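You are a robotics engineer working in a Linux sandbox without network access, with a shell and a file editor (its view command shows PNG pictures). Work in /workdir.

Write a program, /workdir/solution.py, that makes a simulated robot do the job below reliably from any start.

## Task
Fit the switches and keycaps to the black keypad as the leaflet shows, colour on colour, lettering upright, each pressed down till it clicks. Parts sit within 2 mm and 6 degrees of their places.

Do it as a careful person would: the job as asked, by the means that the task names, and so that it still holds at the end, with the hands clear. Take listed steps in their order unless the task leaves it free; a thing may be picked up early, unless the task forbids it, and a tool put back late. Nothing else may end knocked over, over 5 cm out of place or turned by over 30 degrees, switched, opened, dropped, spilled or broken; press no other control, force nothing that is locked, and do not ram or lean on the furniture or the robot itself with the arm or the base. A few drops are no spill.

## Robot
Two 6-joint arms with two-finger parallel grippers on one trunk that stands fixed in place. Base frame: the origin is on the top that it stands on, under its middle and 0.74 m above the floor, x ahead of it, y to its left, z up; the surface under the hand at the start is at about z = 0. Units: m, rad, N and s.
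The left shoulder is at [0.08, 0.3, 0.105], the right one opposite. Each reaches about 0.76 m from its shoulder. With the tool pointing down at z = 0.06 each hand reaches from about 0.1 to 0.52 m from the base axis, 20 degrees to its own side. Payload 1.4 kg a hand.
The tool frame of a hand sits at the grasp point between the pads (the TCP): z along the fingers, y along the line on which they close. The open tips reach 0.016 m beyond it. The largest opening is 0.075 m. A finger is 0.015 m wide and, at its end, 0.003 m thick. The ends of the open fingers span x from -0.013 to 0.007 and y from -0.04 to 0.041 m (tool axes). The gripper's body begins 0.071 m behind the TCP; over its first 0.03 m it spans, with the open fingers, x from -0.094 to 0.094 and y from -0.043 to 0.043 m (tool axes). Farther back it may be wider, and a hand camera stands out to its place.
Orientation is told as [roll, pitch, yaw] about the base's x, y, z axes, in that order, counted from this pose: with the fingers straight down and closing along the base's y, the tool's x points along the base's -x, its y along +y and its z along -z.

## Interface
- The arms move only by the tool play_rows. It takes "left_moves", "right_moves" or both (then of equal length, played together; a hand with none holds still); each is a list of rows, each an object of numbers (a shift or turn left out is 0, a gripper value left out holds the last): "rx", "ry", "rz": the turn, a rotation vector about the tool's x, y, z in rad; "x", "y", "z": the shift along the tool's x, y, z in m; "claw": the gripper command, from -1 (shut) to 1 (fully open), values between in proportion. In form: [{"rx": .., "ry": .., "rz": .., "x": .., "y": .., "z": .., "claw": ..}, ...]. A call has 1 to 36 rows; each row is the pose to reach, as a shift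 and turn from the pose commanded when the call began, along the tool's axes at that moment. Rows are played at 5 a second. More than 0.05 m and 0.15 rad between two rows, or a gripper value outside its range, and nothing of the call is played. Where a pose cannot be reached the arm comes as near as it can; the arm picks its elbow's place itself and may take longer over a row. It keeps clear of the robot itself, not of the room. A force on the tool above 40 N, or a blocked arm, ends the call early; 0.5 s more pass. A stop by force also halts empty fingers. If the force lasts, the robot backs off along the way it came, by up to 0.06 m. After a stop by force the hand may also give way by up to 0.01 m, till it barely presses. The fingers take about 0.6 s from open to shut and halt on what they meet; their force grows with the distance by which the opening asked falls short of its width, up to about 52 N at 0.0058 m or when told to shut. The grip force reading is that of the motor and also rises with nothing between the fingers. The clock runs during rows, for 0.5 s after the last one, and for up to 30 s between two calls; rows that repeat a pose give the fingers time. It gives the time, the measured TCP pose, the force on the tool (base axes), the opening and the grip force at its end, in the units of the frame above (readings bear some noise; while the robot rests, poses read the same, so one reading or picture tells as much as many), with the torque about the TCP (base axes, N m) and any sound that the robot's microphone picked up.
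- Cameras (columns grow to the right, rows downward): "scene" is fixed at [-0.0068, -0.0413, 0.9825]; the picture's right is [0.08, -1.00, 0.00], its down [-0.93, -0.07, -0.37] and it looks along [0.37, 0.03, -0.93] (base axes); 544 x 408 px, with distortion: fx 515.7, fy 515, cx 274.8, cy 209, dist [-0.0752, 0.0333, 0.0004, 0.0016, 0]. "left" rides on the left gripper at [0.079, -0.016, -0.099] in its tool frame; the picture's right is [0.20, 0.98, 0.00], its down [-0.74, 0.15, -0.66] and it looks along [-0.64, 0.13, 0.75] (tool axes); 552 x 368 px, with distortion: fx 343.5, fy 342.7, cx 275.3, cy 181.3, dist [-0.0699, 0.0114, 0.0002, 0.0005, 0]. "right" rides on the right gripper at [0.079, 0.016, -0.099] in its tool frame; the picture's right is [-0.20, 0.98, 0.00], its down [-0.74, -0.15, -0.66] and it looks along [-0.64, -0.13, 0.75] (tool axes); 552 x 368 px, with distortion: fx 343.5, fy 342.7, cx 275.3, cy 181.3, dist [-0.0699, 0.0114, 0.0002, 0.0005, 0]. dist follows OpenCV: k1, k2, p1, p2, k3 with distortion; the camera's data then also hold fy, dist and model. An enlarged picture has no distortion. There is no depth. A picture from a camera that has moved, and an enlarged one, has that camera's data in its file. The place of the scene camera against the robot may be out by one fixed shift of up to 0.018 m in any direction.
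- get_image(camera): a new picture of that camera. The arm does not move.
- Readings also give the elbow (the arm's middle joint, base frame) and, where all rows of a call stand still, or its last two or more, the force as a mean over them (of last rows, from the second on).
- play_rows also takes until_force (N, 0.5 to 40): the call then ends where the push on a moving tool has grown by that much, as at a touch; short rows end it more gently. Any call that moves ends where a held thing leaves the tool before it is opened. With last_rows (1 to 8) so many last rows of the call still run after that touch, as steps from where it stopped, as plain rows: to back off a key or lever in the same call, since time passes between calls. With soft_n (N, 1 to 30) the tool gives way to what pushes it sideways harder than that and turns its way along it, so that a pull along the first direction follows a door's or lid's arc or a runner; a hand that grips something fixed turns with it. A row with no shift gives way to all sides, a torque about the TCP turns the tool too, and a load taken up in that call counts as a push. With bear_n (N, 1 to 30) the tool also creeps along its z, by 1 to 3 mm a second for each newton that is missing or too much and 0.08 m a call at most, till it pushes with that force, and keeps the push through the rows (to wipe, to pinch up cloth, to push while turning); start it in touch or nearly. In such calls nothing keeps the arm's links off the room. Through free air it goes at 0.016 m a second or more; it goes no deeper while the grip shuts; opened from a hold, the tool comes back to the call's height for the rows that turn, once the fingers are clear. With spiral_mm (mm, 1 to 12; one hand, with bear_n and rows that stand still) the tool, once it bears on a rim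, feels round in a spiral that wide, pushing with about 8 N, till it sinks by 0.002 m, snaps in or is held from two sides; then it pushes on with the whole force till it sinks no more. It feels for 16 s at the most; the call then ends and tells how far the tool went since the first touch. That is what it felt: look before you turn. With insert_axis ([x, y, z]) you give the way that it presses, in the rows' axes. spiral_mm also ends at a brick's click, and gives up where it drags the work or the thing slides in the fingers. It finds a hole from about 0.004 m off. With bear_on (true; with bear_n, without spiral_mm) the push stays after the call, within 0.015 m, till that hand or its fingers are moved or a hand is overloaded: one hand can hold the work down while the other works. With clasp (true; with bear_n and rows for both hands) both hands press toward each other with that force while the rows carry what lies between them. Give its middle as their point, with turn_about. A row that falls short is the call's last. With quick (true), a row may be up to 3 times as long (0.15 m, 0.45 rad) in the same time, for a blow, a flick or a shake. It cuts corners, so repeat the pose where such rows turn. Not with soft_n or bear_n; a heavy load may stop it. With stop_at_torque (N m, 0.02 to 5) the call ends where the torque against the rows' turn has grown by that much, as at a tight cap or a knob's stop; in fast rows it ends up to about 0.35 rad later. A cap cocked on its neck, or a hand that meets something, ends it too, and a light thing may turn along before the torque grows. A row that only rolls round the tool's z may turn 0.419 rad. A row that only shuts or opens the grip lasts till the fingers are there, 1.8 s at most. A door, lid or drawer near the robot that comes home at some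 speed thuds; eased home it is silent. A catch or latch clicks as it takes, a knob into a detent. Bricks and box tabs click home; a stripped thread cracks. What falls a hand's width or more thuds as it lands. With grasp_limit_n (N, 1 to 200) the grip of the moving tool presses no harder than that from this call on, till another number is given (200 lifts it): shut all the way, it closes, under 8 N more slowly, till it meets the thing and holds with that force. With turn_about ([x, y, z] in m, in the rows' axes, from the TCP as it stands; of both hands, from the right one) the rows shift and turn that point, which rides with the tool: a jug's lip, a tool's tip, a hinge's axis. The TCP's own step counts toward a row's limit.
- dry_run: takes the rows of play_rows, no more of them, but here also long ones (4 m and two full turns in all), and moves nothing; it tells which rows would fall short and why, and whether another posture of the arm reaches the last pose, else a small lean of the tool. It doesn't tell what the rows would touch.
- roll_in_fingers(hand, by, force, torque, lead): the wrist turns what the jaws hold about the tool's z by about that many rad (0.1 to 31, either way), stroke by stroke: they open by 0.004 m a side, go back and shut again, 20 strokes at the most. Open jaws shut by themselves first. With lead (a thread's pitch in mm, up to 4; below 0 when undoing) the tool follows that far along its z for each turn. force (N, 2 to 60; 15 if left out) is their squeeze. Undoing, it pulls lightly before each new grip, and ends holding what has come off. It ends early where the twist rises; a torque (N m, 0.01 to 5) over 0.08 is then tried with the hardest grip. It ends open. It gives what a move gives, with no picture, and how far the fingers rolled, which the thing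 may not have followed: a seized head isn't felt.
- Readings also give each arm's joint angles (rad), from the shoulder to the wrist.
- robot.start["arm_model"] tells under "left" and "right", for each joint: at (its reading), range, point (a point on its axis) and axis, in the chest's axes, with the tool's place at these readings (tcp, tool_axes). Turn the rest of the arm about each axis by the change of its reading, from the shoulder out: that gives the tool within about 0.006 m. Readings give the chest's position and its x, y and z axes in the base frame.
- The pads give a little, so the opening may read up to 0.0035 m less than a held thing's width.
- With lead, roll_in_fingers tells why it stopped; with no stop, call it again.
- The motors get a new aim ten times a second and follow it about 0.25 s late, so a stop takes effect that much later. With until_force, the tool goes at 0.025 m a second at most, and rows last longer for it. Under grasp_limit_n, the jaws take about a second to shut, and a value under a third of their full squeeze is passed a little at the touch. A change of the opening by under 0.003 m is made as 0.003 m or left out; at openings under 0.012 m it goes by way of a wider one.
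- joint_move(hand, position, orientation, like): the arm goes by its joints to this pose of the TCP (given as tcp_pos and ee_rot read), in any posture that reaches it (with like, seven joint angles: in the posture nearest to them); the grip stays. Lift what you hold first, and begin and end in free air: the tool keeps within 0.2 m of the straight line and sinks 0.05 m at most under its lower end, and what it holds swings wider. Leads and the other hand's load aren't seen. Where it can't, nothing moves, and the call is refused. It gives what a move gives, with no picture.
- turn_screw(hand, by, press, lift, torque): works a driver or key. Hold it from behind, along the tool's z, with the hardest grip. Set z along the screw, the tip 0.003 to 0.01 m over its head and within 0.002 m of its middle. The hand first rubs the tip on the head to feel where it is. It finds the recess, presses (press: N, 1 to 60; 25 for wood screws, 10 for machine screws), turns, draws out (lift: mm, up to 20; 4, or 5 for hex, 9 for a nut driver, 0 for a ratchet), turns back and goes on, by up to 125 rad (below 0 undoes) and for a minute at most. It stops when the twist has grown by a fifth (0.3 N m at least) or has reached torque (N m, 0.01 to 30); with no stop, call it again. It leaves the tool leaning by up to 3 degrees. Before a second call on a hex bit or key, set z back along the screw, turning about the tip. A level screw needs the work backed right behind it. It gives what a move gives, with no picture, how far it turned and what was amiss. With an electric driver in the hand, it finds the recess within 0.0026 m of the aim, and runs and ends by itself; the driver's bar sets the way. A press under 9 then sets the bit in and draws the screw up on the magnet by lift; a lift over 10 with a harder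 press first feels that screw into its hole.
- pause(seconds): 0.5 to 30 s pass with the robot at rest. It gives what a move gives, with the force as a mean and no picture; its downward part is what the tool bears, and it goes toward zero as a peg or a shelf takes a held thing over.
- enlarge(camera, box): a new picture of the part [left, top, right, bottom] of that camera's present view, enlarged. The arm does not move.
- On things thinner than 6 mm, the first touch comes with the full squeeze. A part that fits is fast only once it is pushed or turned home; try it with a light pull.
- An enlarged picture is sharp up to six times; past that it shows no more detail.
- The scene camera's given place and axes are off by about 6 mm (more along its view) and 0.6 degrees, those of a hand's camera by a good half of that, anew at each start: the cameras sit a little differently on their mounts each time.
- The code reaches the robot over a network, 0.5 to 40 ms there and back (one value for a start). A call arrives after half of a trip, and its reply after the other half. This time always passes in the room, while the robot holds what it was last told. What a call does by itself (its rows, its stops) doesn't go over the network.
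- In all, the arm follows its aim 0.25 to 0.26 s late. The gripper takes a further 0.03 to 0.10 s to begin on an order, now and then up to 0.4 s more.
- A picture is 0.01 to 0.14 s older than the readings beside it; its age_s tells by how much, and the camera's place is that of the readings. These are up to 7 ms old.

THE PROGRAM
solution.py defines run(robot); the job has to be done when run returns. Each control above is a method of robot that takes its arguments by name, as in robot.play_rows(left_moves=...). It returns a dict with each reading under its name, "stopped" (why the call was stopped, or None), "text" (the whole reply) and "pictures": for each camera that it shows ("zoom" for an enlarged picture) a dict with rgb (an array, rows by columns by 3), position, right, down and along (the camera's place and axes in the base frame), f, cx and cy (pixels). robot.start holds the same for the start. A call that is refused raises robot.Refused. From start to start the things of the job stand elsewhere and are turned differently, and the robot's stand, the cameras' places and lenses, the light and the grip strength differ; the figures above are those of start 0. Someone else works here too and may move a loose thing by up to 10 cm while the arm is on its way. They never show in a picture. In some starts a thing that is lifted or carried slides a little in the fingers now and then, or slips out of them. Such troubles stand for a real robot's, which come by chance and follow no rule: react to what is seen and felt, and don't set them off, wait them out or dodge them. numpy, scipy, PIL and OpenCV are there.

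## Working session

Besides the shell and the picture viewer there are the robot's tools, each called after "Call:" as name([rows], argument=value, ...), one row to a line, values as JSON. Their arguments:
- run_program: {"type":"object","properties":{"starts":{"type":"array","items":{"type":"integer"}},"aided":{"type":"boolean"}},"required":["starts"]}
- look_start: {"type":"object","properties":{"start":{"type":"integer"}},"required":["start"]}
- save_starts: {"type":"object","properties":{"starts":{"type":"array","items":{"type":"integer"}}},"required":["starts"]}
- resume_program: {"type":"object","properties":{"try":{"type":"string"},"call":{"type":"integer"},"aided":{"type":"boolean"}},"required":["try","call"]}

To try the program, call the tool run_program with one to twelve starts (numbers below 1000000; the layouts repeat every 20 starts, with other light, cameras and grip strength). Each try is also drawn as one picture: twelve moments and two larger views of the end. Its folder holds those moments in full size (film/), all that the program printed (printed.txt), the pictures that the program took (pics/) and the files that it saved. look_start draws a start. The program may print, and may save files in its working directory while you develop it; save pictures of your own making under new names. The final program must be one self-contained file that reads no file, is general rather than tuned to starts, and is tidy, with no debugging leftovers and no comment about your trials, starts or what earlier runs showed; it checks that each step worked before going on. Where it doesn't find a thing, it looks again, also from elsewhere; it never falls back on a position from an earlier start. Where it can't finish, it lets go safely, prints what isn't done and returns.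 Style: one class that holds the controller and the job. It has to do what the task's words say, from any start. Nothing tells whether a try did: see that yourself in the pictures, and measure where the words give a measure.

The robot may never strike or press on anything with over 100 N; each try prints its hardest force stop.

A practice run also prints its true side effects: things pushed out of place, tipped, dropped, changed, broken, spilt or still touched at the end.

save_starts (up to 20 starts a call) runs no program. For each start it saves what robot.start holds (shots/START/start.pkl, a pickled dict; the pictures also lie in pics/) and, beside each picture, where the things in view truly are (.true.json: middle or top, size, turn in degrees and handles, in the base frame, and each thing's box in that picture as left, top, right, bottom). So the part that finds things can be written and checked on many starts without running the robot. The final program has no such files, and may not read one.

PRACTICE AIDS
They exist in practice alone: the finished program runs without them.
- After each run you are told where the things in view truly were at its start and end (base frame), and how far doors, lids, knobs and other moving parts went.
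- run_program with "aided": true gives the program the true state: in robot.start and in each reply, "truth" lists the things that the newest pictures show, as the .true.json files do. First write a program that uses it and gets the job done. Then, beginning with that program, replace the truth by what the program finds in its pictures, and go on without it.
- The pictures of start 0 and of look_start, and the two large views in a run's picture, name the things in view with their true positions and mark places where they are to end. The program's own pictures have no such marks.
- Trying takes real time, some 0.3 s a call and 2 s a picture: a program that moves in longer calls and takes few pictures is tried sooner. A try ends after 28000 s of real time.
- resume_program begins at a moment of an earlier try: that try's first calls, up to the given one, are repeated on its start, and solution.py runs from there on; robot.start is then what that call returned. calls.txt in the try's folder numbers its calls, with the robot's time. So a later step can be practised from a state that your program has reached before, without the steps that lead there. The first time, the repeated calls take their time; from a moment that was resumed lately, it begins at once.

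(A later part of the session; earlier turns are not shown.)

```bash
cd /workdir; cat stress.py; cat full.py; cat tail.py; cat tr.sh; ls runs | tail -20
```

```text
class Stress(Dev):
    """Practice only: lets the part go in mid-carry now and then."""
    def call(self, control, **a):
        arm = next((x for x in self.arms if x.part and x.side + '_moves' in a), None)
        rows = a[arm.side + '_moves'] if arm else []
        if not hasattr(self, 'rng'): self.rng, self.drops = np.random.default_rng(int(1e6 * abs(self.arms[0].tool[:3, 3].sum() + self.arms[1].tool[2, 3])) + SEED), {}
        if len(rows) > 9 and self.drops.get(arm.part.name, 0) < 1 and sum(self.drops.values()) < 6:
            far = norm([rows[-1][k] for k in 'xyz']) > 0.012
            if far and self.rng.random() < (0.1 if arm.part.kind == 'switch' else 0.3):
                k = self.rng.integers(2, len(rows) - 5); self.drops[arm.part.name] = 1
                rows = [dict(r, claw=-0.3) if i >= k else r for i, r in enumerate(rows[:k + 3])]
                super().call(control, **{arm.side + '_moves': rows}); arm.command = self.joints(arm)
                print(now(self), 'DROP', arm.part.name, 'from', (self.hand(arm)[:3, 3] - self.keypad[:3, 3]).round(3), truth(self, arm.part))
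                raise RuntimeError('let go on purpose')
        return super().call(control, **a)
SEED = 2
_run = run
def run(robot): _run(robot, Stress)
def run(robot, cls=None):
    import sys
    out, sys.stdout = sys.stdout, open('trace.txt', 'w', buffering=1)
    job = (cls or Dev)(robot); t = time.time()
    try: job.run()
    except Exception as e: traceback.print_exc(file=sys.stdout); print('CRASH', repr(e), file=out)
    finally:
        job.dump(); sys.stdout = out
        print('real %.0f cpu %.0f' % (time.time() - t, time.process_time()), now(job), 'not done', sum(not p.seated for p in job.parts))


# ================= dev only =================
import pickle, time, os, traceback
np.set_printoptions(precision=2, suppress=True, linewidth=170)
LOG, FITS = [], []
def overlay(picture, shape, pose, hiding=None):
    im = np.clip(picture.rgb[..., ::-1], 0, 255).astype(np.uint8).copy()
    pts = contour(picture, shape, pose, picture.hand if hiding is None else hiding)[0]
    for u in project(picture, pose, pts): cv2.circle(im, tuple(int(v) for v in u * 16), 10, (255, 0, 255), -1, shift=4)
    return im
def ypr(T): return np.r_[T[:3, 3] * 1e3, tilt(T), np.degrees(np.arctan2(T[1, 0], T[0, 0])) if tilt(T) < 8 else np.degrees(np.arctan2(T[1, 2], T[0, 2]))]
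def mmdeg(e): return np.r_[e[:3] * 1e3, np.degrees(e[3:])]
_fit = fit
def fit(picture, shape, pose, colour=None, *a, **k):
    k.update(zip(('search', 'hiding'), a))
    r = _fit(picture, shape, pose, colour, **k)
    FITS.append((picture.n, shape, pose, colour, k, r)); return r
PICS, SNAPS = {}, {}
class Dev(KeypadJob):
    def call(self, control, **a):
        r = super().call(control, **a)
        LOG.append(dict(name=control, args=a, reply={k: v for k, v in r.items() if k != 'pictures'}, cmd=[None if x.command is None else x.command.copy() for x in self.arms]))
        extra = [l for l in r['text'].split('\n') if l and not l.startswith(('time_s', 'left_', 'right_', 'chest', 'left joints', 'right joints')) and control != 'enlarge']
        if extra or r.get('stopped'): print('  #%d' % len(LOG), control, r.get('stopped'), extra)
        return r
    def picture(self, arm, point=None, width=None):
        p = super().picture(arm, point, width); p.n = len(LOG); p.side = arm.side; p.q = self.joints(arm)
        PICS[p.n] = Record(**{**vars(p), 'rgb': cv2.imencode('.png', np.clip(p.rgb, 0, 255).astype(np.uint8))[1], 'value': None}); return p
    def attempt(self, step, *a):
        SNAPS[len(LOG)] = pickle.dumps({**self.state(), 'views': []}); print(now(self), '--', step.__name__, *[getattr(x, 'name', x) for x in a])
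        if time.process_time() > 1500 or len(LOG) > 1700: raise KeyError('dev limit')
        return super().attempt(step, *a)
    def dump(self):
        pickle.dump(dict(log=LOG, fits=FITS, pics=PICS, state=self.state(), snaps=SNAPS), open('log.pkl', 'wb'))
    def state(self): return {k: v for k, v in vars(self).items() if k not in ('robot', 'readings')}
    def report(self):
        for a in self.arms:
            e = np.array([mmdeg(offset(self.hand(a, q) @ s, self.keypad)) for b, q, s in self.views if b is a])
            print(a.side, 'views', len(e), 'rms', np.sqrt((e ** 2).mean(0)), 'off', np.degrees(a.offsets), 'tips', mmdeg(offset(inv(TIPS) @ a.tips, np.eye(4))), 'slack', a.slack * 1e3, 'sag', a.sag * 1e3)
        print('keypad', ypr(self.keypad), list(self.sockets))
        print('nests', [apply(inv(self.keypad), n[:3, 3]).round(4).tolist() for n in self.nests])
        for p in self.parts: print(p.name, None if p.pose is None else ypr(p.pose), p.lettered)
def resume(robot, d, n=None):
    D = pickle.load(open('/workdir/runs/%s/log.pkl' % d, 'rb'))
    job = Dev.__new__(Dev); vars(job).update(D['state'] if n is None else pickle.loads(D['snaps'][n]))
    job.robot, job.readings, job.tools = robot, {}, {}; job.call('pause', seconds=0.5); return job
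def now(job): return '%4.0fs #%-3d' % (job.readings.get('time_s', 0), len(LOG))
def trace(name, after):
    plain = getattr(KeypadJob, name)
    def wrapped(self, *a, **k):
        n = len(LOG); r = plain(self, *a, **k); print(now(self), name, after(self, r, len(LOG) - n, *a)); return r
    setattr(Dev, name, wrapped)
def held(H):
    G = inv(H); return 'at %s lean %.0f side %.1f' % ((H[:3, 3] * 1e3).round(1), np.degrees(np.arctan2(H[0, 2], -H[2, 2])), np.degrees(np.arcsin(H[1, 2])))
def truth(job, part):
    t = [t for t in LOG[-1]['reply'].get('truth', []) if t['name'] == part.name.replace('switch', 'key switch').replace('cap', 'keycap')]
    return 'TRUE %s yaw %s tilt %s' % (t[0]['centre'], t[0]['yaw'], t[0]['tilt']) if t else ''
trace('align', lambda s, r, n, arm, hand, tol: '%d tries, left %s' % (n, mmdeg(offset(hand, s.hand(arm))).round(1)))
trace('note', lambda s, r, n, p, pic, pose: '%s %s gap %.1f %s score %.2f %s' % (p.name, ypr(p.pose).round(1), (p.seen - p.pose)[2, 3] * 1e3, 'F' * p.lettered, max(f[5].score for f in FITS[-9:] if f[0] == pic.n), truth(s, p)))
trace('check_seat', lambda s, r, n, arm, part, *a: '%s seated %s clicked %s height %.2f' % (part.name, part.seated, part.clicked, r[1] * 1e3))
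trace('stand_off', lambda s, r, n, arm: '%s' % (((arm.part.seen - s.goals(arm.part, FITS[-1][5].pose)[0])[:3, 3] * 1e3).round(1)))
trace('withdraw', lambda s, r, n, arm: 'calls %d %s' % (n, 'kept' if arm.part else 'LEFT IN'))
trace('rough_grips', lambda s, r, n, part: '%.1f' % r[1].min())
trace('push_home', lambda s, r, n, part: r)
trace('follow_keypad', lambda s, r, n: ypr(s.keypad))
trace('line_up', lambda s, r, n, arm, i: 'calls %d' % n)
trace('measure_held', lambda s, r, n, arm: '%s open %.1f score %.2f fits %d %s' % (held(arm.held), s.opening(arm) * 1e3, max(f[5].score for f in FITS[-20:] if f[0] == len(LOG)), sum(f[0] == len(LOG) for f in FITS[-20:]), truth(s, arm.part)))
trace('measure_keypad', lambda s, r, n, arm, place: '%s score %.2f' % (mmdeg(offset(r, s.keypad)).round(1), FITS[-1][5].score))
trace('choose_grip', lambda s, r, n, part, plan, *a: '%s %s hand tilt %.0f yaw %.0f' % (r[0].side, held(inv(r[1]) @ part.seen), np.degrees(np.arcsin(-r[1][2, 0])), np.degrees(np.arctan2(-r[1][1, 0], -r[1][0, 0]))))
def press(self, arm, height):
    plain, H = self.play, self.hand(arm); H[2, 3] = height
    def play(a, c):
        r = plain(a, c); print('   push', mmdeg(offset(self.hand(arm), H)).round(1), self.readings[arm.side + '_ft_force'], 'open %.1f' % (self.opening(arm) * 1e3)); return r
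    self.play = play
    try: return KeypadJob.press(self, arm, height)
    finally: del self.play
Dev.press = press
#!/bin/bash
# troubles of runs: tr.sh 026 [starts]
r=$1; shift; for d in $(if [ $# -gt 0 ]; then for s in "$@"; do echo runs/${r}_start$s; done; else ls -d runs/${r}_start*; fi); do echo "== $d"
grep -nE '^trouble|DROP|PULL|rough_grips|LEFT IN|follow_keypad|heard: (pop|thud)|Traceback|Error' $d/trace.txt | sed 's/: stopped in row [0-9]* ([a-z]* hand)//; s/; the commanded.*//' | cut -c1-120 | awk '{k=$0; sub(/^[0-9]+:/,"",k); if(k!=p) {if(c>1)print "   x" c; print; c=0}; c++; p=k} END{if(c>1)print "   x" c}' | head -${N:-14}; done
035_start103
035_start104
035_start105
035_start106
035_start107
035_start108
035_start109
036_start43
036_start44
036_start45
036_start46
036_start54
036_start55
036_start56
036_start57
036_start58
036_start59
037_start44
038_start43
039_start55
```

```bash
cd /workdir; sed -n 330,720p core.py
```

```text
            probe = normals * max(1.5, grid[1] - grid[0])
            contrast = np.tanh((brightness(pixels + shifts - probe) - brightness(pixels + shifts + probe)) / 25)
            shift = shifts[np.where(crease, abs(contrast), contrast).mean(1).argmax(), 0] / scale
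            pose = frame(camera[:3, :2] @ shift) @ pose
            continue
        steps = np.arange(-radius - 3, radius + 3.1, 0.5)
        line = pixels + np.multiply.outer(steps, normals)
        profile = sum(brightness(line + k * normals[:, ::-1] * (1, -1)) for k in (-1, 0, 1)) / 3
        slope = -2 * gaussian_filter1d(profile, 1.6, axis=0, order=1)
        slope = np.where(crease, abs(slope), slope)
        peak = (slope * np.exp(-0.5 * (steps[:, None] / (radius + 0.5)) ** 2))[5:-5].argmax(0) + 5
        before, top, after = (slope[peak + k, np.arange(len(peak))] for k in (-1, 0, 1))
        fine = np.clip((before - after) / np.minimum(before - 2 * top + after, -1e-6), -2, 2) / 4
        edges = pixels + (steps[peak] + fine)[:, None] * normals
        for _ in range(4):
            local = apply(inv(camera) @ pose, points)
            miss = ((edges - project(picture, pose, points)) * normals).sum(1)
            weight = (top > 2) / (1 + (miss / max(0.5, radius / 4)) ** 2) / radius
            pull = np.c_[normals, -(normals * local[:, :2]).sum(1) / local[:, 2]] * picture.f / local[:, 2:]
            pull = pull @ camera[:3, :3].T
            rows = np.c_[pull, np.cross(points @ pose[:3, :3].T, pull)]
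            prior = np.repeat([100.0, firmness], 3) ** 2
            pose = nudged(pose, np.linalg.solve(rows.T * weight @ rows + np.diag(prior),
                                                rows.T * weight @ miss + prior * offset(start, pose)))
    matched = (top > 2) & (abs(miss) < 1.2)
    return Record(pose=pose, score=matched.mean(), evidence=np.sum(matched - 0.4))


def grounded(kind, poses):
    """The poses raised or lowered till the part touches z = 0."""
    return raised(poses, -(poses[:, 2, :3] @ corners(KINDS[kind].shape).T).min(1) - poses[:, 2, 3])


def lying(kind, crooked):
    """Poses in which a part may lie: at rest on a flat top, or crooked in any way."""
    if crooked:
        return grounded(kind, product(turned(Z, np.arange(0, 360, 18)), turned(Y, np.arange(10, 180, 16)),
                                      turned(Z, [0, 22, 45, 68])))
    return grounded(kind, np.vstack([turned(Z, np.arange(0, 360 if rest % 180 else 90, 12)) @ turned(Y, rest)
                                     for rest in KINDS[kind].rests]))


def recognise(picture, blob, kind, colour, poses, hiding, step=4):
    """Finds which of these poses, shifted along the ground, best explains the coloured blob, and refines it."""
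    shape, eye = KINDS[kind].shape, picture.pose[:3, 3]
    outlines = cv2.findContours(blob.mask.astype(np.uint8), cv2.RETR_EXTERNAL, cv2.CHAIN_APPROX_NONE)[0]
    coloured = cv2.drawContours(np.zeros(blob.mask.shape, np.uint8), outlines, -1, 1, cv2.FILLED)[::step, ::step] > 0
    dark = ~coloured & (picture.value[::step, ::step] < max(0.45 * np.median(picture.value), 70))
    known = paint(picture, hiding, np.eye(4), step)
    shown, fresh = known != HIDING, coloured & (known == 0)
    gains = {COLOURED: shown * (1.2 * coloured + 0.8 * fresh - 1), DARK: shown * (1.3 * dark - 1)}

    def shifted(pose, pixel):
        ray = rays(picture, pixel)
        return frame(eye + ray * (pose[2, 3] - eye[2]) / ray[2] - pose[:3, 3]) @ pose

    def refined(pose):
        result = fit(picture, shape, pose, colour, hiding=hiding)
        drawn = paint(picture, shape, result.pose, step)
        agreed = shown & np.where(drawn == DARK, dark, coloured)
        overlap = min(np.sum(agreed & area) / max(np.sum(fresh | shown & area), 1) + allowance
                      for area, allowance in ((drawn > 0, 0), (drawn == COLOURED, 0.1)))
        weight = 2 if kind == 'cap' and read_letter(picture, result.pose, colour) is not None else 1
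        return Record(pose=result.pose, score=result.score * overlap, evidence=result.evidence * overlap * weight)

    guesses = []
    for pose in poses:
        drawn = paint(picture, shape, shifted(pose, blob.pixel), step)
        origin = tuple(int(k) for k in blob.pixel / step)
        match = sum(cv2.filter2D(gain, -1, 1.0 * (drawn == tone), anchor=origin, borderType=cv2.BORDER_CONSTANT)
                    for tone, gain in gains.items())
        guesses.append((match.max(), shifted(pose, blob.pixel + step * (np.array(cv2.minMaxLoc(match)[3]) - origin))))
    guesses.sort(key=lambda guess: -guess[0])
    results = sorted((refined(pose) for _, pose in guesses[:4 + len(poses) // 50]), key=lambda result: -result.evidence)
    if kind == 'cap':
        results += [refined(result.pose @ frame(LETTER_Z * MM * Z, np.pi * X)) for result in results[:2]]
    return max(results, key=lambda result: result.evidence)


def read_letter(picture, pose, colour):
    """The cap's pose turned so that its lettering is upright, or None if no F is to be seen."""
    if apply(inv(pose), picture.pose[:3, 3])[2] < 0.04:
        return None
    across, up = np.meshgrid(np.arange(-5, 0.5, 0.25), np.arange(-4, 3.5, 0.25))
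    points = np.c_[across.ravel(), up.ravel(), np.full(up.size, LETTER_Z + 0.01)] * MM
    ink = np.any([(points @ s.planes[:, :3].T + s.planes[:, 3] < 0).all(1) for s in LETTER], axis=0)
    shifts = np.array([(x, y, 0) for x in range(-3, 4) for y in range(-3, 4)])[:, None] * 0.3 * MM
    poses, image = pose @ turned(Z, [0, 90, 180, 270]), -chroma(picture, colour)
    matches = [np.corrcoef(ink, sample(image, project(picture, p, points + shifts)) + 1e-6 * ink)[0, 1:].max()
               for p in poses]
    second, best = np.sort(matches)[-2:]
    return poses[np.argmax(matches)] if best > 0.6 and best > second + 0.15 else None


def find_keypad(picture, height):
    """Pose of the keypad and the colours of its sockets, from the row of five stripes."""
    marks = [(colour, blob.place) for colour in HUES
             for blob in blobs(picture, colour_mask(picture, colour), height) if 6 < blob.area < 70]
    places, best = np.array([place for _, place in marks]), Record(score=0.0)
    span = (SOCKETS[-1] - SOCKETS[0]) * MM
    for first, last in permutations(places, 2):
        stretch = norm(last - first) / span
        gaps = norm(np.linspace(first, last, 5)[:, None] - places, axis=2)
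        colours = [marks[k][0] for k in gaps.argmin(1)]
        if abs(stretch - 1) > 0.2 or gaps.min(1).max() > 3.5 * MM or len(set(colours)) < 5:
            continue
        eye, heading = picture.pose[:3, 3], np.arctan2(*(last - first)[1::-1])
        row = frame(eye + ((first + last) / 2 - eye) / stretch, heading * Z)
        for pose in row @ turned(X, [-5, 0, 5]) @ frame(np.array([-SOCKETS[2], -STRIPE_Y, 0]) * MM):
            result = fit(picture, PRINT, fit(picture, STRIPES, pose, firmness=60).pose)
            if result.score > best.score:
                best, result.colours = result, colours
    return best


# ---------------------------------------------------------------- kinematics

JOINTS = [0, 1, 3, 4, 5, 6]                        # the third of the seven readings is fixed
STIFFNESS = np.array([100, 110, 95, 10, 10, 10])   # N m / rad
BACKLASH = np.array([3.3, 1.3, 0.7, 1.8, 2.4, 2.2]) * 0.001
RUN_UP = np.array([7, 10, 10, 13, 13, 13]) * 0.001   # the least move that surely gets a joint sliding


def forward(arm, joints):
    """Tool pose at these joint readings; they may be a stack."""
    turns = (joints - arm.home)[..., None] * arm.axes
    links = frame(arm.points, turns) @ frame(-arm.points)
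    pose = arm.tool
    for k in range(5, -1, -1):
        pose = links[..., k, :, :] @ pose
    return pose


def inverse(arm, tool):
    """Joint readings for a stack of tool poses, with the elbow up; NaN where out of reach."""
    base, normal, bend, roll = arm.points[0], arm.axes[1], arm.axes[4], arm.axes[5]
    ahead = np.cross(normal, Z)
    plane = ahead - 1j * Z
    wrist = arm.points[4] + bend * (bend @ (arm.points[5] - arm.points[4]))
    shoulder, elbow, forearm, centre = (np.vstack([arm.points[1:4], wrist]) - base) @ plane
    motion = tool @ inv(arm.tool)
    target = (motion @ np.r_[wrist, 1])[..., :3] - base
    swing = np.arctan2(target @ normal, target @ ahead)
    unswing = frame(turn=-np.multiply.outer(swing, Z))[..., :3, :3]
    rest, target = unswing @ motion[..., :3, :3], (unswing @ target[..., None])[..., 0]
    pitch = np.angle((np.cross(normal, rest @ roll) @ plane) / (np.cross(normal, roll) @ plane))
    span = target @ plane - (centre - forearm) * np.exp(1j * pitch) - shoulder
    upper, lower = elbow - shoulder, forearm - elbow
    cosine = (abs(span) ** 2 - abs(upper) ** 2 - abs(lower) ** 2) / (2 * abs(upper * lower))
    fold = np.arccos(np.clip(cosine, -1, 1)) - np.angle(lower / upper)
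    lift = np.angle(span / (upper + lower * np.exp(1j * fold)))
    rest = frame(turn=-np.multiply.outer(pitch, normal))[..., :3, :3] @ rest
    wag = np.arctan2(rest @ roll @ np.cross(bend, roll), rest @ roll @ roll)
    spin = np.arctan2(bend @ rest @ np.cross(bend, roll), bend @ rest @ bend)
    joints = arm.home + np.stack([swing * arm.axes[0, 2], lift, fold, pitch - lift - fold, wag, spin], axis=-1)
    return np.where(abs(cosine)[..., None] < 1, joints, np.nan)


def leeway(arm, joints):
    """Angle to the nearest joint limit; negative where there is no posture."""
    room = np.minimum(joints - arm.limits[:, 0], arm.limits[:, 1] - joints).min(-1)
    return np.nan_to_num(room, nan=-1.0)


# ---------------------------------------------------------------- the job

SQUEEZE = 28.0          # N
PUSHES = (6, 6, 12, 18, 24)   # N, one after the other
HOVER = 24 * MM         # from where a grip or a place is approached
PLAY = 4 * MM           # between an open finger and the part
THINNEST = 9 * MM       # fingers that shut farther hold no part
REGRIP = 4.0            # the cost of one more grip, against those of awkward ones
AREA = np.array([(0.02, -0.72), (0.64, 0.48)])   # corners of the area that the hands keep to


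class KeypadJob:
    """Controls the two arms and does the job."""

    def __init__(self, robot):
        self.robot = robot
        self.readings, self.tools = {}, {}
        self.take_readings(robot.start)
        self.arms = [self.describe_arm(side) for side in ('right', 'left')]
        # seen: a part's pose in its last picture; pose: where it rests, or None if it is held or lost.
        self.parts = [Record(kind=kind, colour=colour, name=f'{colour} {kind}', pose=None, seen=None,
                             misses=0, lettered=False, clicked=False, seated=False)
                      for kind in KINDS for colour in HUES]
        self.keypad, self.sockets, self.keypad_misses = None, {}, 0
        self.site, self.board = None, BOARD      # where the keypad first stood, and the board's height
        self.nests, self.views = [], []
        self.current = None                      # the part that is being worked on
        self.aim, self.setbacks = None, []       # the posture last gone to, and those that led to trouble
        self.chance = np.random.default_rng(0)
        self.unsettled = True                    # whether the hands' state has to be found out first

    # ------------------------------------------------------------ the arms

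    def describe_arm(self, side):
        """The record of an arm.

        base, offsets, tips and camera are its calibration. sag and slack are by how much weight and
        friction hold each joint off its command, and way is the joint's last direction. held is the pose
        of the held part in the hand frame, and sure tells whether the last picture confirmed it.
        """
        start = self.robot.start
        model, chest, lens = start['arm_model'][side], np.array(start['chest position']), start['pictures'][side]
        axes = np.array(model['axis'])[JOINTS]
        tool = frame(chest + model['tcp'], Rotation.from_matrix(np.transpose(model['tool_axes'])).as_rotvec())
        mount = inv(self.tools[side]) @ camera_pose(lens)
        arm = Record(side=side, home=np.array(model['at'])[JOINTS], limits=np.array(model['range'])[JOINTS],
                     points=chest + np.array(model['point'])[JOINTS], axes=axes / norm(axes, axis=1)[:, None],
                     tool=tool, lens=lens, mount=mount, camera=inv(TIPS) @ mount,
                     base=np.eye(4), offsets=np.zeros(6), tips=TIPS,
                     sag=np.array([0, -0.002, 0, 0, 0, 0]), slack=np.array([7, 20, 17, 13, 11, 11]) * 0.001,
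                     command=None, way=np.zeros(6), part=None, held=None, width=0.0, sure=False, tries=0)
        arm.park = self.posture(arm, frame((0.26, 1.15 * arm.points[0, 1], 0.14)) @ DOWN)
        return arm

    def call(self, control, **arguments):
        """Calls a control, takes its readings and listens for the part that clicks in or pops out."""
        reply = getattr(self.robot, control)(**arguments)
        self.take_readings(reply)
        sound = str(reply.get('heard'))
        if self.current:
            self.current.clicked = 'snap' in sound or 'click' in sound or self.current.clicked and 'pop' not in sound
        return reply

    def take_readings(self, reply):
        self.readings.update(reply)
        for side in ('right', 'left'):
            if side + '_tcp_pos' in reply:
                turn = Rotation.from_euler('xyz', reply[side + '_ee_rot']).as_rotvec()
                self.tools[side] = frame(reply[side + '_tcp_pos'], turn) @ DOWN

    def joints(self, arm):
        return inverse(arm, self.tools[arm.side]) - arm.way * BACKLASH

    def opening(self, arm):
        return self.readings[arm.side + '_opening']

    def hand(self, arm, joints=None):
        """Where the hand truly is at these joint readings, or now."""
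        return arm.base @ forward(arm, (self.joints(arm) if joints is None else joints) + arm.offsets) @ arm.tips

    def posture(self, arm, hand):
        return inverse(arm, inv(arm.base) @ hand @ inv(arm.tips)) - arm.offsets

    def jacobian(self, arm, joints):
        return offset(self.hand(arm, joints + 1e-4 * np.eye(6)), self.hand(arm, joints)).T / 1e-4

    def hold_still(self, arm):
        """Commands the arm to where it is, so that its command is known."""
        arm.command = self.joints(arm) + arm.sag
        tool = forward(arm, arm.command)
        self.call('joint_move', hand=arm.side, position=tool[:3, 3].tolist(),
                  orientation=Rotation.from_matrix((tool @ DOWN)[:3, :3]).as_euler('xyz').tolist(),
                  like=self.readings[arm.side + '_joint angles'])

    def play(self, arm, commands):
        """Sends joint commands as rows."""
        commands = np.vstack([arm.command, np.clip(commands, *(arm.limits + (0.005, -0.005)).T)])
        tools = forward(arm, commands)
        steps = offset(tools[1:], tools[:-1])
        counts = np.maximum(norm(steps[:, :3], axis=1) / 0.042, norm(steps[:, 3:], axis=1) / 0.135).astype(int) + 1
        commands = np.vstack([np.linspace(a, b, n + 1)[1:] for a, b, n in zip(commands, commands[1:], counts)])
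        for chunk in np.split(commands, range(36, len(commands), 36)):
            rows = offset(inv(forward(arm, arm.command)) @ forward(arm, chunk), np.eye(4))
            moves = [dict(zip(('x', 'y', 'z', 'rx', 'ry', 'rz'), row)) for row in rows.tolist()]
            reply = self.call('play_rows', **{arm.side + '_moves': moves})
            arm.command = chunk[-1]
            if reply['stopped'] or 'out of reach' in reply['text']:
                arm.command = self.joints(arm)
                raise RuntimeError(f'the {arm.side} arm was stopped: {reply["stopped"] or "out of reach"}')

    def follow(self, arm, path):
        """Follows a joint path, each joint commanded ahead by what friction holds it back, and eases off."""
        path, commands = np.vstack([self.joints(arm), path]), []
        for step, joints in zip(np.diff(path, axis=0), path[1:]):
            moving = abs(step) > 1e-4
            arm.way = np.where(moving, np.sign(step), arm.way)
            commands.append(joints + arm.sag + arm.way * arm.slack * np.where(moving, 1, 0.5))
        rest = path[-1] + arm.sag + 0.5 * arm.way * arm.slack
        self.play(arm, [commands[0] + path[0] - path[1]] + commands + 4 * commands[-1:] + [rest])
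        ran = moving & ((path[-1] - path[-6:][0]) * arm.way > 0.8 * RUN_UP)
        miss = ran * np.clip(path[-1] - self.joints(arm), -0.005, 0.005)
        arm.sag, arm.slack = arm.sag + 0.2 * miss, arm.slack + 0.2 * miss * arm.way

    def glide(self, arm, *hands, step=4 * MM):
        """Moves the hand along straight lines through these poses."""
        poses = [self.hand(arm)]
        for hand in hands:
            start, change = poses[-1], offset(hand, poses[-1])
            count = int(max(norm(change[:3]) / step, norm(change[3:]) / 0.05)) + 2
            poses += [nudged(start, change * k / count) for k in range(1, count + 1)]
        path = self.posture(arm, np.array(poses[1:]))
        if leeway(arm, path).min() < -0.03:
            raise RuntimeError(f'the {arm.side} arm is at the end of its reach')
        self.follow(arm, path)

    def shoulder_step(self, arm, joints):
        """The step of the shoulder joint alone that lifts the hand by 1 mm."""
        return np.eye(6)[1] * MM / self.jacobian(arm, joints)[2, 1]

    def lift(self, arm, height=HOVER):
        """Raises the hand: straight up if it can, else from the shoulder."""
        joints, above = self.joints(arm), raised(self.hand(arm), height)
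        if leeway(arm, self.posture(arm, above)) > 0:
            self.glide(arm, above)
        else:
            self.follow(arm, np.linspace(joints, joints + height / MM * self.shoulder_step(arm, joints), 8)[1:])

    def align(self, arm, hand, tolerance, tries=5):
        """Corrects the hand's pose till the readings agree with it.

        A joint that sticks cannot make a small step. So few joints are used, and each backs off
        upward and takes a new run at its aim.
        """
        scale = np.r_[tolerance, tolerance, 0.9 * MM, np.full(3, 0.014)]
        choices = np.array(list(np.ndindex(*[2] * 6))[1:])
        for _ in range(tries):
            joints, error = self.joints(arm), offset(hand, self.hand(arm)) / scale
            if max(norm(error[:2]), abs(error[2]), norm(error[3:]) / 2) < 1:
                break
            effect = self.jacobian(arm, joints) / scale[:, None]
            steps = np.linalg.pinv(effect * choices[:, None]) @ error
            costs = norm(error - steps @ effect.T, axis=1) ** 2 + choices @ (0.002 * norm(effect, axis=0)) ** 2
            aim = joints + steps[costs.argmin()]
            back = aim + choices[costs.argmin()] * np.where(effect[2] < 0, -RUN_UP, RUN_UP)
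            self.follow(arm, np.vstack([np.linspace([joints], back, 3)[1:, 0], back, np.linspace(back, aim, 5)]))

    def set_opening(self, arm, opening):
        claw = float(np.clip(opening / 0.0375 - 1, -1, 1))
        self.call('play_rows', **{arm.side + '_moves': [{'claw': claw}]}, grasp_limit_n=SQUEEZE)

    # ------------------------------------------------------------ keeping clear of things

    def hand_points(self, arm, opening):
        finger = FINGER_WIRE + Y * opening / 2
        return np.vstack([finger, finger * (1, -1, 1), BODY_WIRE, apply(arm.camera, corners(CAMERA))])

    def moving_points(self, arm):
        """Points of the hand as it is now, and of the part that it holds."""
        held = [apply(arm.held, corners(KINDS[arm.part.kind].shape))] if arm.part else []
        return np.vstack([self.hand_points(arm, self.opening(arm)), *held])

    def height_map(self, arm, margin, without=()):
        """Height of what is in the arm's way, in cells of 1 mm, each thing widened by the margin."""
        solids = TRUNK + [body for pose in self.nests for body in moved(NEST, pose)]
        if 'feet' not in without:
            solids += [body for each in self.arms for body in moved(FOOT, frame(each.points[0] * (1, 1, 0)))]
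        if self.keypad is not None:
            solids += moved(KEYPAD, self.keypad) + moved(LEAFLET, self.site)
        things = [body.points for body in solids]
        things += [apply(part.pose, body.points) for part in self.parts for body in KINDS[part.kind].shape
                   if part.pose is not None and part.name not in without]
        things += [apply(self.hand(other, other.park), self.hand_points(other, 0.11))
                   for other in self.arms if other is not arm]
        heights = np.full(np.round((AREA[1] - AREA[0]) / MM).astype(int), self.board, np.float32)
        for points in sorted(things, key=lambda points: points[:, 2].max()):
            outline = cv2.convexHull(np.round((points[:, :2] - AREA[0]) / MM).astype(np.int32)[:, ::-1].copy())
            cv2.fillConvexPoly(heights, outline, float(points[:, 2].max()))
            cv2.polylines(heights, [outline], True, float(points[:, 2].max()), round(2 * margin / MM))
        heights[[0, -1]] = heights[:, [0, -1]] = 1.0
        return heights

    @staticmethod
    def clearance(heights, poses, points):
        """Least height of the points over the map at each pose; those far from the fingertips count lower."""
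        cells = np.float32((frame(np.r_[MM / 2 - AREA[0], 0]) @ poses)[..., :3, :] / MM)
        x, y, z = np.moveaxis(cells @ np.float32(np.c_[points, np.ones(len(points))].T), -2, 0)
        below = heights[x.astype(np.int32).clip(0, len(heights) - 1), y.astype(np.int32).clip(0, len(heights.T) - 1)]
        return (z * MM - below - np.float32(0.03 * norm(points, axis=1))).min(-1)

    def travel(self, arm, goal):
        """Parks the other arm and brings this one to a posture."""
        for other in self.arms:
            if other is not arm and abs(self.joints(other) - other.park).max() > 0.1:
                self.move_over(other, other.park)
        self.aim = Record(arm=arm, joints=goal)
        self.move_over(arm, goal)

    def move_over(self, arm, goal):
        """Goes to a posture by the joints, lifted from the shoulder no more than things on the way need."""
        start, points = self.joints(arm), self.moving_points(arm)
        lifts = np.outer(np.arange(0, 0.7, 0.02), -np.eye(6)[1])
        for via, without in (([], []), ([arm.park], []), ([arm.park], ['feet'])):
            stops = [start, *via, goal]
            heights = np.maximum(self.height_map(arm, 12 * MM, without), self.board + 10 * MM)
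            path = np.vstack([np.linspace(a, b, int(abs(b - a).max() / 0.03) + 2) for a, b in zip(stops, stops[1:])])
            clear = self.clearance(heights, self.hand(arm, path[:, None] + lifts), points) > 9 * MM
            if clear.any(1)[5:-5].all():
```

```bash
cd /workdir; sed -n 720,1080p core.py
```

```text
            if clear.any(1)[5:-5].all():
                break
        else:
            raise RuntimeError(f'the {arm.side} arm finds no free way')
        lift = gaussian_filter1d(maximum_filter1d(clear.argmax(1) * 1.0, 9), 2)[:, None] * lifts[1]
        path = np.vstack([start, path + lift, goal])
        hands = self.hand(arm, path)
        steps = offset(hands[1:], hands[:-1])
        length = np.r_[0, np.cumsum(np.maximum(norm(steps[:, :3], axis=1) / 0.03, norm(steps[:, 3:], axis=1) / 0.11))]
        share = np.linspace(0, 1, int(1.3 * length[-1]) + 4)[1:]
        marks = length[-1] * (share - 0.6 * np.sin(2 * np.pi * share) / (2 * np.pi))
        self.follow(arm, np.transpose([np.interp(marks, length, column) for column in path.T]))

    # ------------------------------------------------------------ looking

    def picture(self, arm, point=None, width=None):
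        """An undistorted, white-balanced picture: the whole view, or that width around a point."""
        size = np.array(arm.lens['rgb'].shape[1::-1])
        corner, window = np.zeros(2), size
        if point is not None:
            x, y, depth = apply(inv(self.hand(arm) @ arm.camera), point)
            focal = arm.lens['f'] / max(depth, 0.05)
            window = size * np.clip(focal * width / size[0], 1 / 6, 1)
            corner = np.clip((arm.lens['cx'] + focal * x, arm.lens['cy'] + focal * y) - window / 2, 0, size - window)
        area = np.r_[corner, corner + window].astype(int).tolist()
        zoom = self.call('enlarge', camera=arm.side, box=area)['pictures']['zoom']
        self.tools[arm.side] = camera_pose(zoom) @ inv(arm.mount)
        hand, rgb = self.hand(arm), np.float32(zoom['rgb'])
        grey = rgb.mean(2)
        plain = (np.ptp(rgb, axis=2) < 0.25 * rgb.max(2)) & (grey > 30) & (grey < 240)
        if plain.any():
            rgb /= np.median(rgb[plain] / grey[plain, None], axis=0)
        return Record(rgb=rgb, value=rgb.max(2), f=zoom['f'], centre=np.array([zoom['cx'], zoom['cy']]),
                      pose=hand @ arm.camera, hand=moved(fingers(self.opening(arm)) + BODY, hand, HIDING))

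    def viewpoints(self, arm, point, distance):
        """Postures that show the point above the fingertips, and the hand's poses there."""
        hands = product(turned(Z, np.arange(-180, 180, 15)), turned(Y, [-30, -15, 0, 15, 30]), DOWN)
        sight = np.array([0, -0.26, 0.965]) * distance
        hands[:, :3, 3] = point - (hands @ arm.camera @ np.r_[sight, 1])[:, :3]
        joints = self.posture(arm, hands)
        room = self.clearance(self.height_map(arm, 25 * MM), hands, self.hand_points(arm, 0.075))
        good = (leeway(arm, joints) > 0.1) & (room > 0.035) & (hands[:, 0, 3] > 0.17)
        return joints[good], hands[good]

    def look_at(self, arm, point, distance, yaw=0):
        """Brings the point into view, with the hand turned about that way; tells whether it can."""
        joints, hands = self.viewpoints(arm, point, distance)
        if len(joints):
            self.travel(arm, joints[norm(offset(hands, turned(Z, yaw) @ DOWN)[:, 3:], axis=1).argmin()])
        return len(joints) > 0

    def nearer_arm(self, point):
        return min(self.arms, key=lambda arm: norm(arm.points[0] - point))

    def holder(self, part):
        return next((arm for arm in self.arms if arm.part is part), None)

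    def loose_parts(self, colour):
        return [part for part in self.parts if part.colour == colour and not part.seated and not self.holder(part)]

    def find_camera(self, arm):
        """Finds where the camera sits on the hand from how it sees the fingers."""
        self.set_opening(arm, 0.045)
        results = []
        for yaw in (0, -25, 25, -50, 50):
            self.move_over(arm, self.posture(arm, self.hand(arm, arm.park) @ turned(Z, yaw)))
            picture = self.picture(arm, apply(self.hand(arm), Z * -0.012), 0.085)
            for depth in (0, -0.007, 0.007, -0.014, 0.014):
                guess = frame(depth * picture.pose[:3, 2]) @ self.hand(arm)
                result = fit(picture, fingers(self.opening(arm)), guess, search=0.01, hiding=[], firmness=500)
                results.append((result.score, inv(result.pose) @ picture.pose))
            score, camera = max(results, key=lambda result: result[0])
            if score > 0.8:
                break
        arm.camera = camera
        self.set_opening(arm, 0.005)

    def add_view(self, arm, picture, result):
        """Adds a view of the keypad to those that calibrate the arms, and checks that they all agree."""
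        self.views.append((arm, self.joints(arm), arm.camera @ inv(picture.pose) @ result.pose))
        self.sockets = dict(zip(result.colours, SOCKETS * MM))
        self.calibrate(result.pose)
        places = [(self.hand(each, joints) @ seen)[:3, 3] for each, joints, seen in self.views]
        if norm(places - self.keypad[:3, 3], axis=1).max() > 15 * MM:
            raise RuntimeError('the keypad was moved while the arms were calibrated')
        if self.site is None or norm((self.keypad - self.site)[:2, 3]) < 0.03:
            self.site = self.keypad
        self.site = raised(self.site, (self.keypad - self.site)[2, 3])
        self.board = self.keypad[2, 3] - CASE_HEIGHT

    def calibrate(self, keypad):
        """Chooses each arm's joint offsets, stand and hand pose, and a level keypad, to agree with all views."""
        spread = np.r_[np.full(6, 0.03), np.repeat([0.0015, 0.008], 3), np.repeat([0.0015, 0.012], 3)]

        def misfit(values):
            self.keypad = frame(values[:3], values[3] * Z)
            errors = [(values[2] - BOARD - CASE_HEIGHT) / 0.003]
            for arm, own in zip(self.arms, values[4:].reshape(2, -1)):
                arm.offsets, arm.tips = own[:6], TIPS @ frame(own[6:9], own[9:12])
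                arm.base = frame(arm.points[0] + own[12:15], own[15:]) @ frame(-arm.points[0])
                errors.append(own / spread)
                views = [view[1:] for view in self.views if view[0] is arm]
                if views:
                    joints, seen = map(np.array, zip(*views))
                    errors.append(offset(self.hand(arm, joints) @ seen, self.keypad) / np.repeat([0.0006, 0.005], 3))
            return np.concatenate([np.ravel(error) for error in errors])

        guess = np.r_[keypad[:3, 3], np.arctan2(keypad[1, 0], keypad[0, 0]), np.zeros(2 * len(spread))]
        rough = least_squares(misfit, guess, x_scale=0.01, max_nfev=6).x
        misfit(least_squares(misfit, rough, x_scale=0.01, loss='soft_l1', f_scale=2, max_nfev=8).x)

    def search_keypad(self, places):
        """Looks for the keypad at these places; returns the arm that saw it, the picture and the find."""
        for yaw in (0, 40, -40):
            for point in places:
                arm = self.nearer_arm(point)
                if self.look_at(arm, point, 0.27, yaw):
                    picture = self.picture(arm, point, 0.28)
                    result = find_keypad(picture, self.board + CASE_HEIGHT)
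                    if result.score > 0.5:
                        return arm, picture, result
        raise RuntimeError('the keypad was not found')

    def follow_keypad(self):
        """Finds the keypad anew, with the parts that are fast in it."""
        shifts = [(0, 0, 0), (0.08, 0, 0), (-0.08, 0, 0), (0, -0.07, 0), (0, 0.07, 0)]
        self.keypad_misses += 1
        pose = self.search_keypad(apply(self.keypad, shifts))[2].pose
        pose = frame((*pose[:2, 3], self.site[2, 3]), np.arctan2(pose[1, 0], pose[0, 0]) * Z)
        for part in self.parts:
            if part.seated:
                part.pose = part.seen = pose @ inv(self.keypad) @ part.pose
        self.keypad, self.keypad_misses = pose, 0

    def calibrate_arm(self, arm):
        """Looks at the keypad from postures that differ as much as they can."""
        point = apply(self.keypad, X * SOCKETS[2] * MM)
        choices = np.empty((0, 6))
        for distance in (0.19, 0.24, 0.3, 0.36, 0.42):
            if len(choices) < 30:
                choices = np.vstack([choices, self.viewpoints(arm, point, distance)[0]])
        self.set_opening(arm, 0.075)
        chosen = [self.joints(arm)]
        for _ in range(8):
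            gaps = norm((choices[:, None] - chosen) * (2, 2, 2, 1.5, 1.5, 1), axis=2).min(1)
            chosen.append(choices[gaps.argmax()])
        for joints in sorted(chosen[1:], key=lambda joints: joints[5]):
            self.travel(arm, joints)
            point = apply(self.keypad, X * SOCKETS[2] * MM)
            for width in (0.15, 0.24):
                picture = self.picture(arm, point, width)
                result = find_keypad(picture, self.board + CASE_HEIGHT)
                if result.score > 0.5:
                    self.add_view(arm, picture, result)
                    break

    def on_board(self, place):
        x, y, _ = apply(inv(self.site), place)
        return abs(x) < 0.5 and -0.2 < y < 0.18

    def on_keypad(self, place, margin=0.0):
        return (abs(apply(inv(self.keypad), place)[:2]) < np.array([0.072, 0.032]) + margin).all()

    def surroundings(self, picture, colour, place):
        """The hand and the seated parts near the place; those of that colour keep their tones."""
        return picture.hand + [
            body for other in self.parts if other.seated and norm(other.pose[:3, 3] - place) < 0.04
            for body in moved(KINDS[other.kind].shape, other.pose, None if other.colour == colour else HIDING)]

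    def coloured_blobs(self, picture, colour, height):
        """Patches of that colour, apart from the stripes, the green insides of the sockets and what is seated."""
        known = [body for part in self.parts if part.seated and part.colour == colour
                 for body in moved(KINDS[part.kind].shape, part.pose)]
        known += moved(STRIPES + HOLES * (colour == 'green'), self.keypad)
        return blobs(picture, colour_mask(picture, colour), height, known)

    def note(self, part, picture, pose):
        """Reads the lettering of a cap and records the part's pose, as seen and as resting on the board."""
        lettered = read_letter(picture, pose, part.colour) if part.kind == 'cap' and tilt(pose) < 45 else None
        part.lettered = lettered is not None
        if part.lettered:
            hiding = self.surroundings(picture, part.colour, pose[:3, 3])
            part.seen = fit(picture, CAP + LETTER, lettered, part.colour, hiding=hiding).pose
        else:
            downhill = -Z if part.seen is None else 0.2 * part.seen[:3, 0] - Z
            part.seen = max(pose @ turned(Z, [0, 90, 180, 270]), key=lambda pose: pose[:3, 0] @ downhill)
        gap = apply(part.seen, corners(KINDS[part.kind].shape))[:, 2].min() - self.board
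        part.pose = raised(part.seen, -gap * (gap < 4 * MM))

    def is_possible(self, part, pose):
        """Tells whether the part can lie at that pose: near the board, and not sunk into it or the keypad."""
        points = apply(pose, corners([body for body in KINDS[part.kind].shape if body.tone == COLOURED]))
        floors = [CASE_HEIGHT - 4 * MM if self.on_keypad(point, -4 * MM) else -8 * MM for point in points]
        return 0 < (points[:, 2] - self.board - floors).min() < 0.035

    def examine(self, picture, colour, place):
        """Finds out from a close picture which loose part the coloured thing at that place is, and how it lies."""
        near = [blob for blob in self.coloured_blobs(picture, colour, place[2])
                if blob.area > 8 and norm(np.cross(blob.place - place, rays(picture, blob.pixel))) < 0.018]
        if not near:
            return
        blob, hiding = max(near, key=lambda blob: blob.area), self.surroundings(picture, colour, place)
        heights = [CASE_HEIGHT + above for above in (0, 0.008, 0.016) if self.on_keypad(place, 0.03)]
        best = Record(score=0.0, evidence=-np.inf)
        for crooked, height in [(False, 0), (True, 0)] + [(True, height) for height in heights]:
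            for part in (part for part in self.loose_parts(colour) if part.pose is None or not crooked):
                poses = raised(lying(part.kind, crooked), self.board + height)
                result = recognise(picture, blob, part.kind, colour, poses, hiding)
                if result.evidence > best.evidence and self.is_possible(part, result.pose):
                    best, result.part = result, part
            if best.score > 0.55 and not self.on_keypad(best.pose[:3, 3], 0.02):
                break
        if best.score > 0.55 or best.score > 0.4 and best.part.pose is None:
            self.note(best.part, picture, best.pose)

    def look_again(self, arm, part):
        """Measures a part where it is thought to be; its pose becomes None if it is not there."""
        pose, part.pose = part.pose, None
        place = apply(pose, 0.003 * Z)
        picture = self.picture(arm, place, 0.055)
        result = fit(picture, KINDS[part.kind].shape, pose, part.colour, search=0.005,
                     hiding=self.surroundings(picture, part.colour, place))
        if result.score > 0.7 or result.score > 0.55 and self.on_keypad(place):
            self.note(part, picture, result.pose)
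        else:
            self.examine(picture, part.colour, place)

    def scan(self, arm):
        """Examines what the camera shows on the board in the colour of a loose part, where none is known to be."""
        picture = self.picture(arm)
        for colour in HUES:
            loose = self.loose_parts(colour)
            for blob in self.coloured_blobs(picture, colour, self.board + 0.008) if loose else ():
                gaps = [norm(np.cross(part.pose[:3, 3] - blob.place, rays(picture, blob.pixel)))
                        for part in loose if part.pose is not None]
                if min(gaps, default=1) > 0.016 and not blob.cut and 40 < blob.area < 800 and self.on_board(blob.place):
                    self.examine(self.picture(arm, blob.place, 0.055), colour, blob.place)
        return picture

    def find_nests(self, arm, picture):
        """Notes the dark square frames on the board, which the fingers have to avoid."""
        ground = cv2.medianBlur(np.uint8(picture.value.clip(0, 255)), 91)
        dark = (picture.value < 0.85 * ground) & (picture.rgb.min(2) > 0.6 * picture.value)
        dark = cv2.morphologyEx(np.uint8(dark), cv2.MORPH_OPEN, np.ones((2, 2), np.uint8))
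        for blob in blobs(picture, dark, self.board + 0.005):
            if (not blob.cut and 220 < blob.area < 1300 and self.on_board(blob.place) and not self.on_keypad(blob.place)
                    and all(norm(nest[:2, 3] - blob.place[:2]) > 0.02 for nest in self.nests)):
                guess = frame(blob.place - 0.005 * Z - self.site[:3, 3]) @ self.site
                result = fit(self.picture(arm, blob.place, 0.06), NEST, guess, search=0.009, firmness=300)
                if result.score > 0.45:
                    self.nests.append(result.pose)

    def survey(self, part=None, yaw=0):
        """Looks over the whole board, or from where a part was last seen outward till it is found."""
        points = apply(self.site, [(x, -0.01, -CASE_HEIGHT) for x in np.linspace(-0.39, 0.39, 7)])
        if part and part.seen is not None:
            points = sorted([part.seen[:3, 3], *points], key=lambda point: norm(point - part.seen[:3, 3]))
        for point in points:
            arm = self.nearer_arm(point)
            self.set_opening(arm, 0.005)
            if self.look_at(arm, point, 0.3, yaw):
                picture = self.scan(arm)
                if part is None:
                    self.find_nests(arm, picture)
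                elif part.pose is not None:
                    return

    def locate(self, part):
        """Makes sure that the part's pose is known; after a miss it looks from another side."""
        if part.pose is None:
            self.survey(part, (0, 60, -60, 100, -100)[part.misses])
        if part.pose is None:
            part.misses += 1
            raise RuntimeError('it was not found')
        part.misses = 0

    def measure_held(self, arm):
        """Measures how the part sits in the fingers, in which it may have slid or swung."""
        part, kind = arm.part, KINDS[arm.part.kind]
        picture = self.picture(arm, apply(self.hand(arm) @ arm.held, 0.003 * Z), 0.045)
        hand, shape = self.hand(arm), kind.shape + LETTER * part.lettered
        hiding = self.surroundings(picture, part.colour, hand[:3, 3]) + moved(KEYPAD, raised(self.keypad, -5 * MM))
        part.seen = hand @ arm.held
        results = [fit(picture, shape, part.seen, part.colour, hiding=hiding, reach=0)]
        for lean in (0, -9, 9, -18, 18, -30, 30, -45, 45):
            results.append(fit(picture, shape, hand @ turned(Y, lean) @ arm.held, part.colour, 0.005, hiding))
            results.append(fit(picture, shape, results[-1].pose, part.colour, hiding=hiding))
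            best = max(results, key=lambda result: result.score)
            if best.score > kind.match:
                break
        arm.sure = best.score > 0.5
        if not arm.sure:
            if self.opening(arm) < THINNEST:
                raise RuntimeError('it is no longer in the fingers')
            return
        unread = part.kind == 'cap' and not part.lettered and tilt(best.pose) < 45
        upright = read_letter(picture, best.pose, part.colour) if unread else None
        part.lettered |= upright is not None
        part.seen = best.pose if upright is None else upright
        arm.held = inv(hand) @ part.seen

    def measure_keypad(self, arm, place):
        """The keypad's pose as seen from here, which takes in what the calibration misses."""
        picture = self.picture(arm, place, 0.11)
        hiding = picture.hand + [body for part in self.parts
                                 if part is arm.part or part.pose is not None and self.on_keypad(part.pose[:3, 3], 0.01)
                                 for body in moved(KINDS[part.kind].shape[:4], part.seen, HIDING)]
        result = fit(picture, PRINT, self.keypad, search=0.004, hiding=hiding, firmness=100)
        if result.score < 0.7 or norm(offset(result.pose, self.keypad)[3:]) > 0.06:
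            self.keypad_misses = 1
            raise RuntimeError('the keypad is not where it was')
        return result.pose

    # ------------------------------------------------------------ choosing grips and places

    def grip_costs(self, arm, part, poses, hands, without, width=None):
        """How awkward it is to hold the part at each pose by each grip; infinite where it cannot be done."""
        hands = poses[:, None] @ hands
        costs = np.full(hands.shape[:2], np.inf)
        index = np.argwhere((hands[..., 2, 2] < -0.6) & (abs(hands[..., 2, 1]) < 0.4))
        hands = hands[tuple(index.T)]
        low, high = self.posture(arm, raised(hands, [[0], [HOVER]]))
        room = np.minimum(leeway(arm, low), leeway(arm, high))
        index, hands, high, room = (array[room > 0.04] for array in (index, hands, high, room))
        points = self.hand_points(arm, (width or KINDS[part.kind].width) + 2 * PLAY)
        near, far = (self.clearance(self.height_map(arm, margin, without), hands, points) for margin in (MM, 6 * MM))
        failures = sum(abs(high - setback.joints).max(1) < 0.15 for setback in self.setbacks if setback.arm is arm)
        costs[tuple(index.T)] = (np.interp(room, (0.04, 0.2), (2, 0)) + 1.5 * (far < MM) + 1 + hands[:, 2, 2]
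                                 + np.interp(near, (-6 * MM, MM, 1.5 * MM, 3 * MM), (200, 40, 1.5, 0), left=np.inf)
                                 + np.minimum(2 * failures, 8))
        return costs

    def goals(self, part, keypad):
        """The poses in which the part is home."""
        home = keypad @ frame((self.sockets[part.colour], 0, KINDS[part.kind].seat))
        return home @ turned(Z, [0, 90, 180, 270] if part.kind == 'switch' else [0])

    def seat_costs(self, arm, part, hands, short=0.0):
        """Like grip_costs at the goals, or short of them; the fingers must stand nearly upright, across the row."""
        goals = raised(self.goals(part, self.keypad), short)
        costs = self.grip_costs(arm, part, goals, hands, [p.name for p in self.parts if p.seated or p is part])
        placed = inv(self.keypad) @ goals[:, None] @ hands
        lean = 180 - tilt(placed)
        return np.where((abs(placed[..., 1, 1]) > 0.9) & (lean < 24) & (costs < 16), costs + lean / 12, np.inf)

    def perches(self, part, leans):
        """Poses on free places of the board in which the part may be put down with these leans."""
        heights = self.height_map(None, 30 * MM, [part.name])
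        across, along = np.meshgrid(np.arange(-0.36, 0.37, 0.01), np.arange(-0.1, 0.11, 0.01))
        places = apply(self.site, np.c_[across.ravel(), along.ravel(), np.full(along.size, -CASE_HEIGHT)])
        places = places[self.clearance(heights, frame(places), np.zeros((1, 3))) > -MM]
        chosen = {norm(places[:, :2] - (0.26, y), axis=1).argmin() for y in np.arange(-0.36, 0.25, 0.09)}
        return product(frame(places[sorted(chosen)]), turned(Z, np.arange(0, 360, 30)), grounded(part.kind, leans))

    def plan(self, part):
        """The cost of getting the part home from each grip of each arm, and from each perch."""
        kind = KINDS[part.kind]
        perches = self.perches(part, turned(Y, [*kind.perches]))
        finish = np.array([self.seat_costs(arm, part, kind.grips.poses).min(0) for arm in self.arms])
        holds = np.array([np.vstack([self.grip_costs(arm, part, some, kind.grips.poses, [part.name])
```

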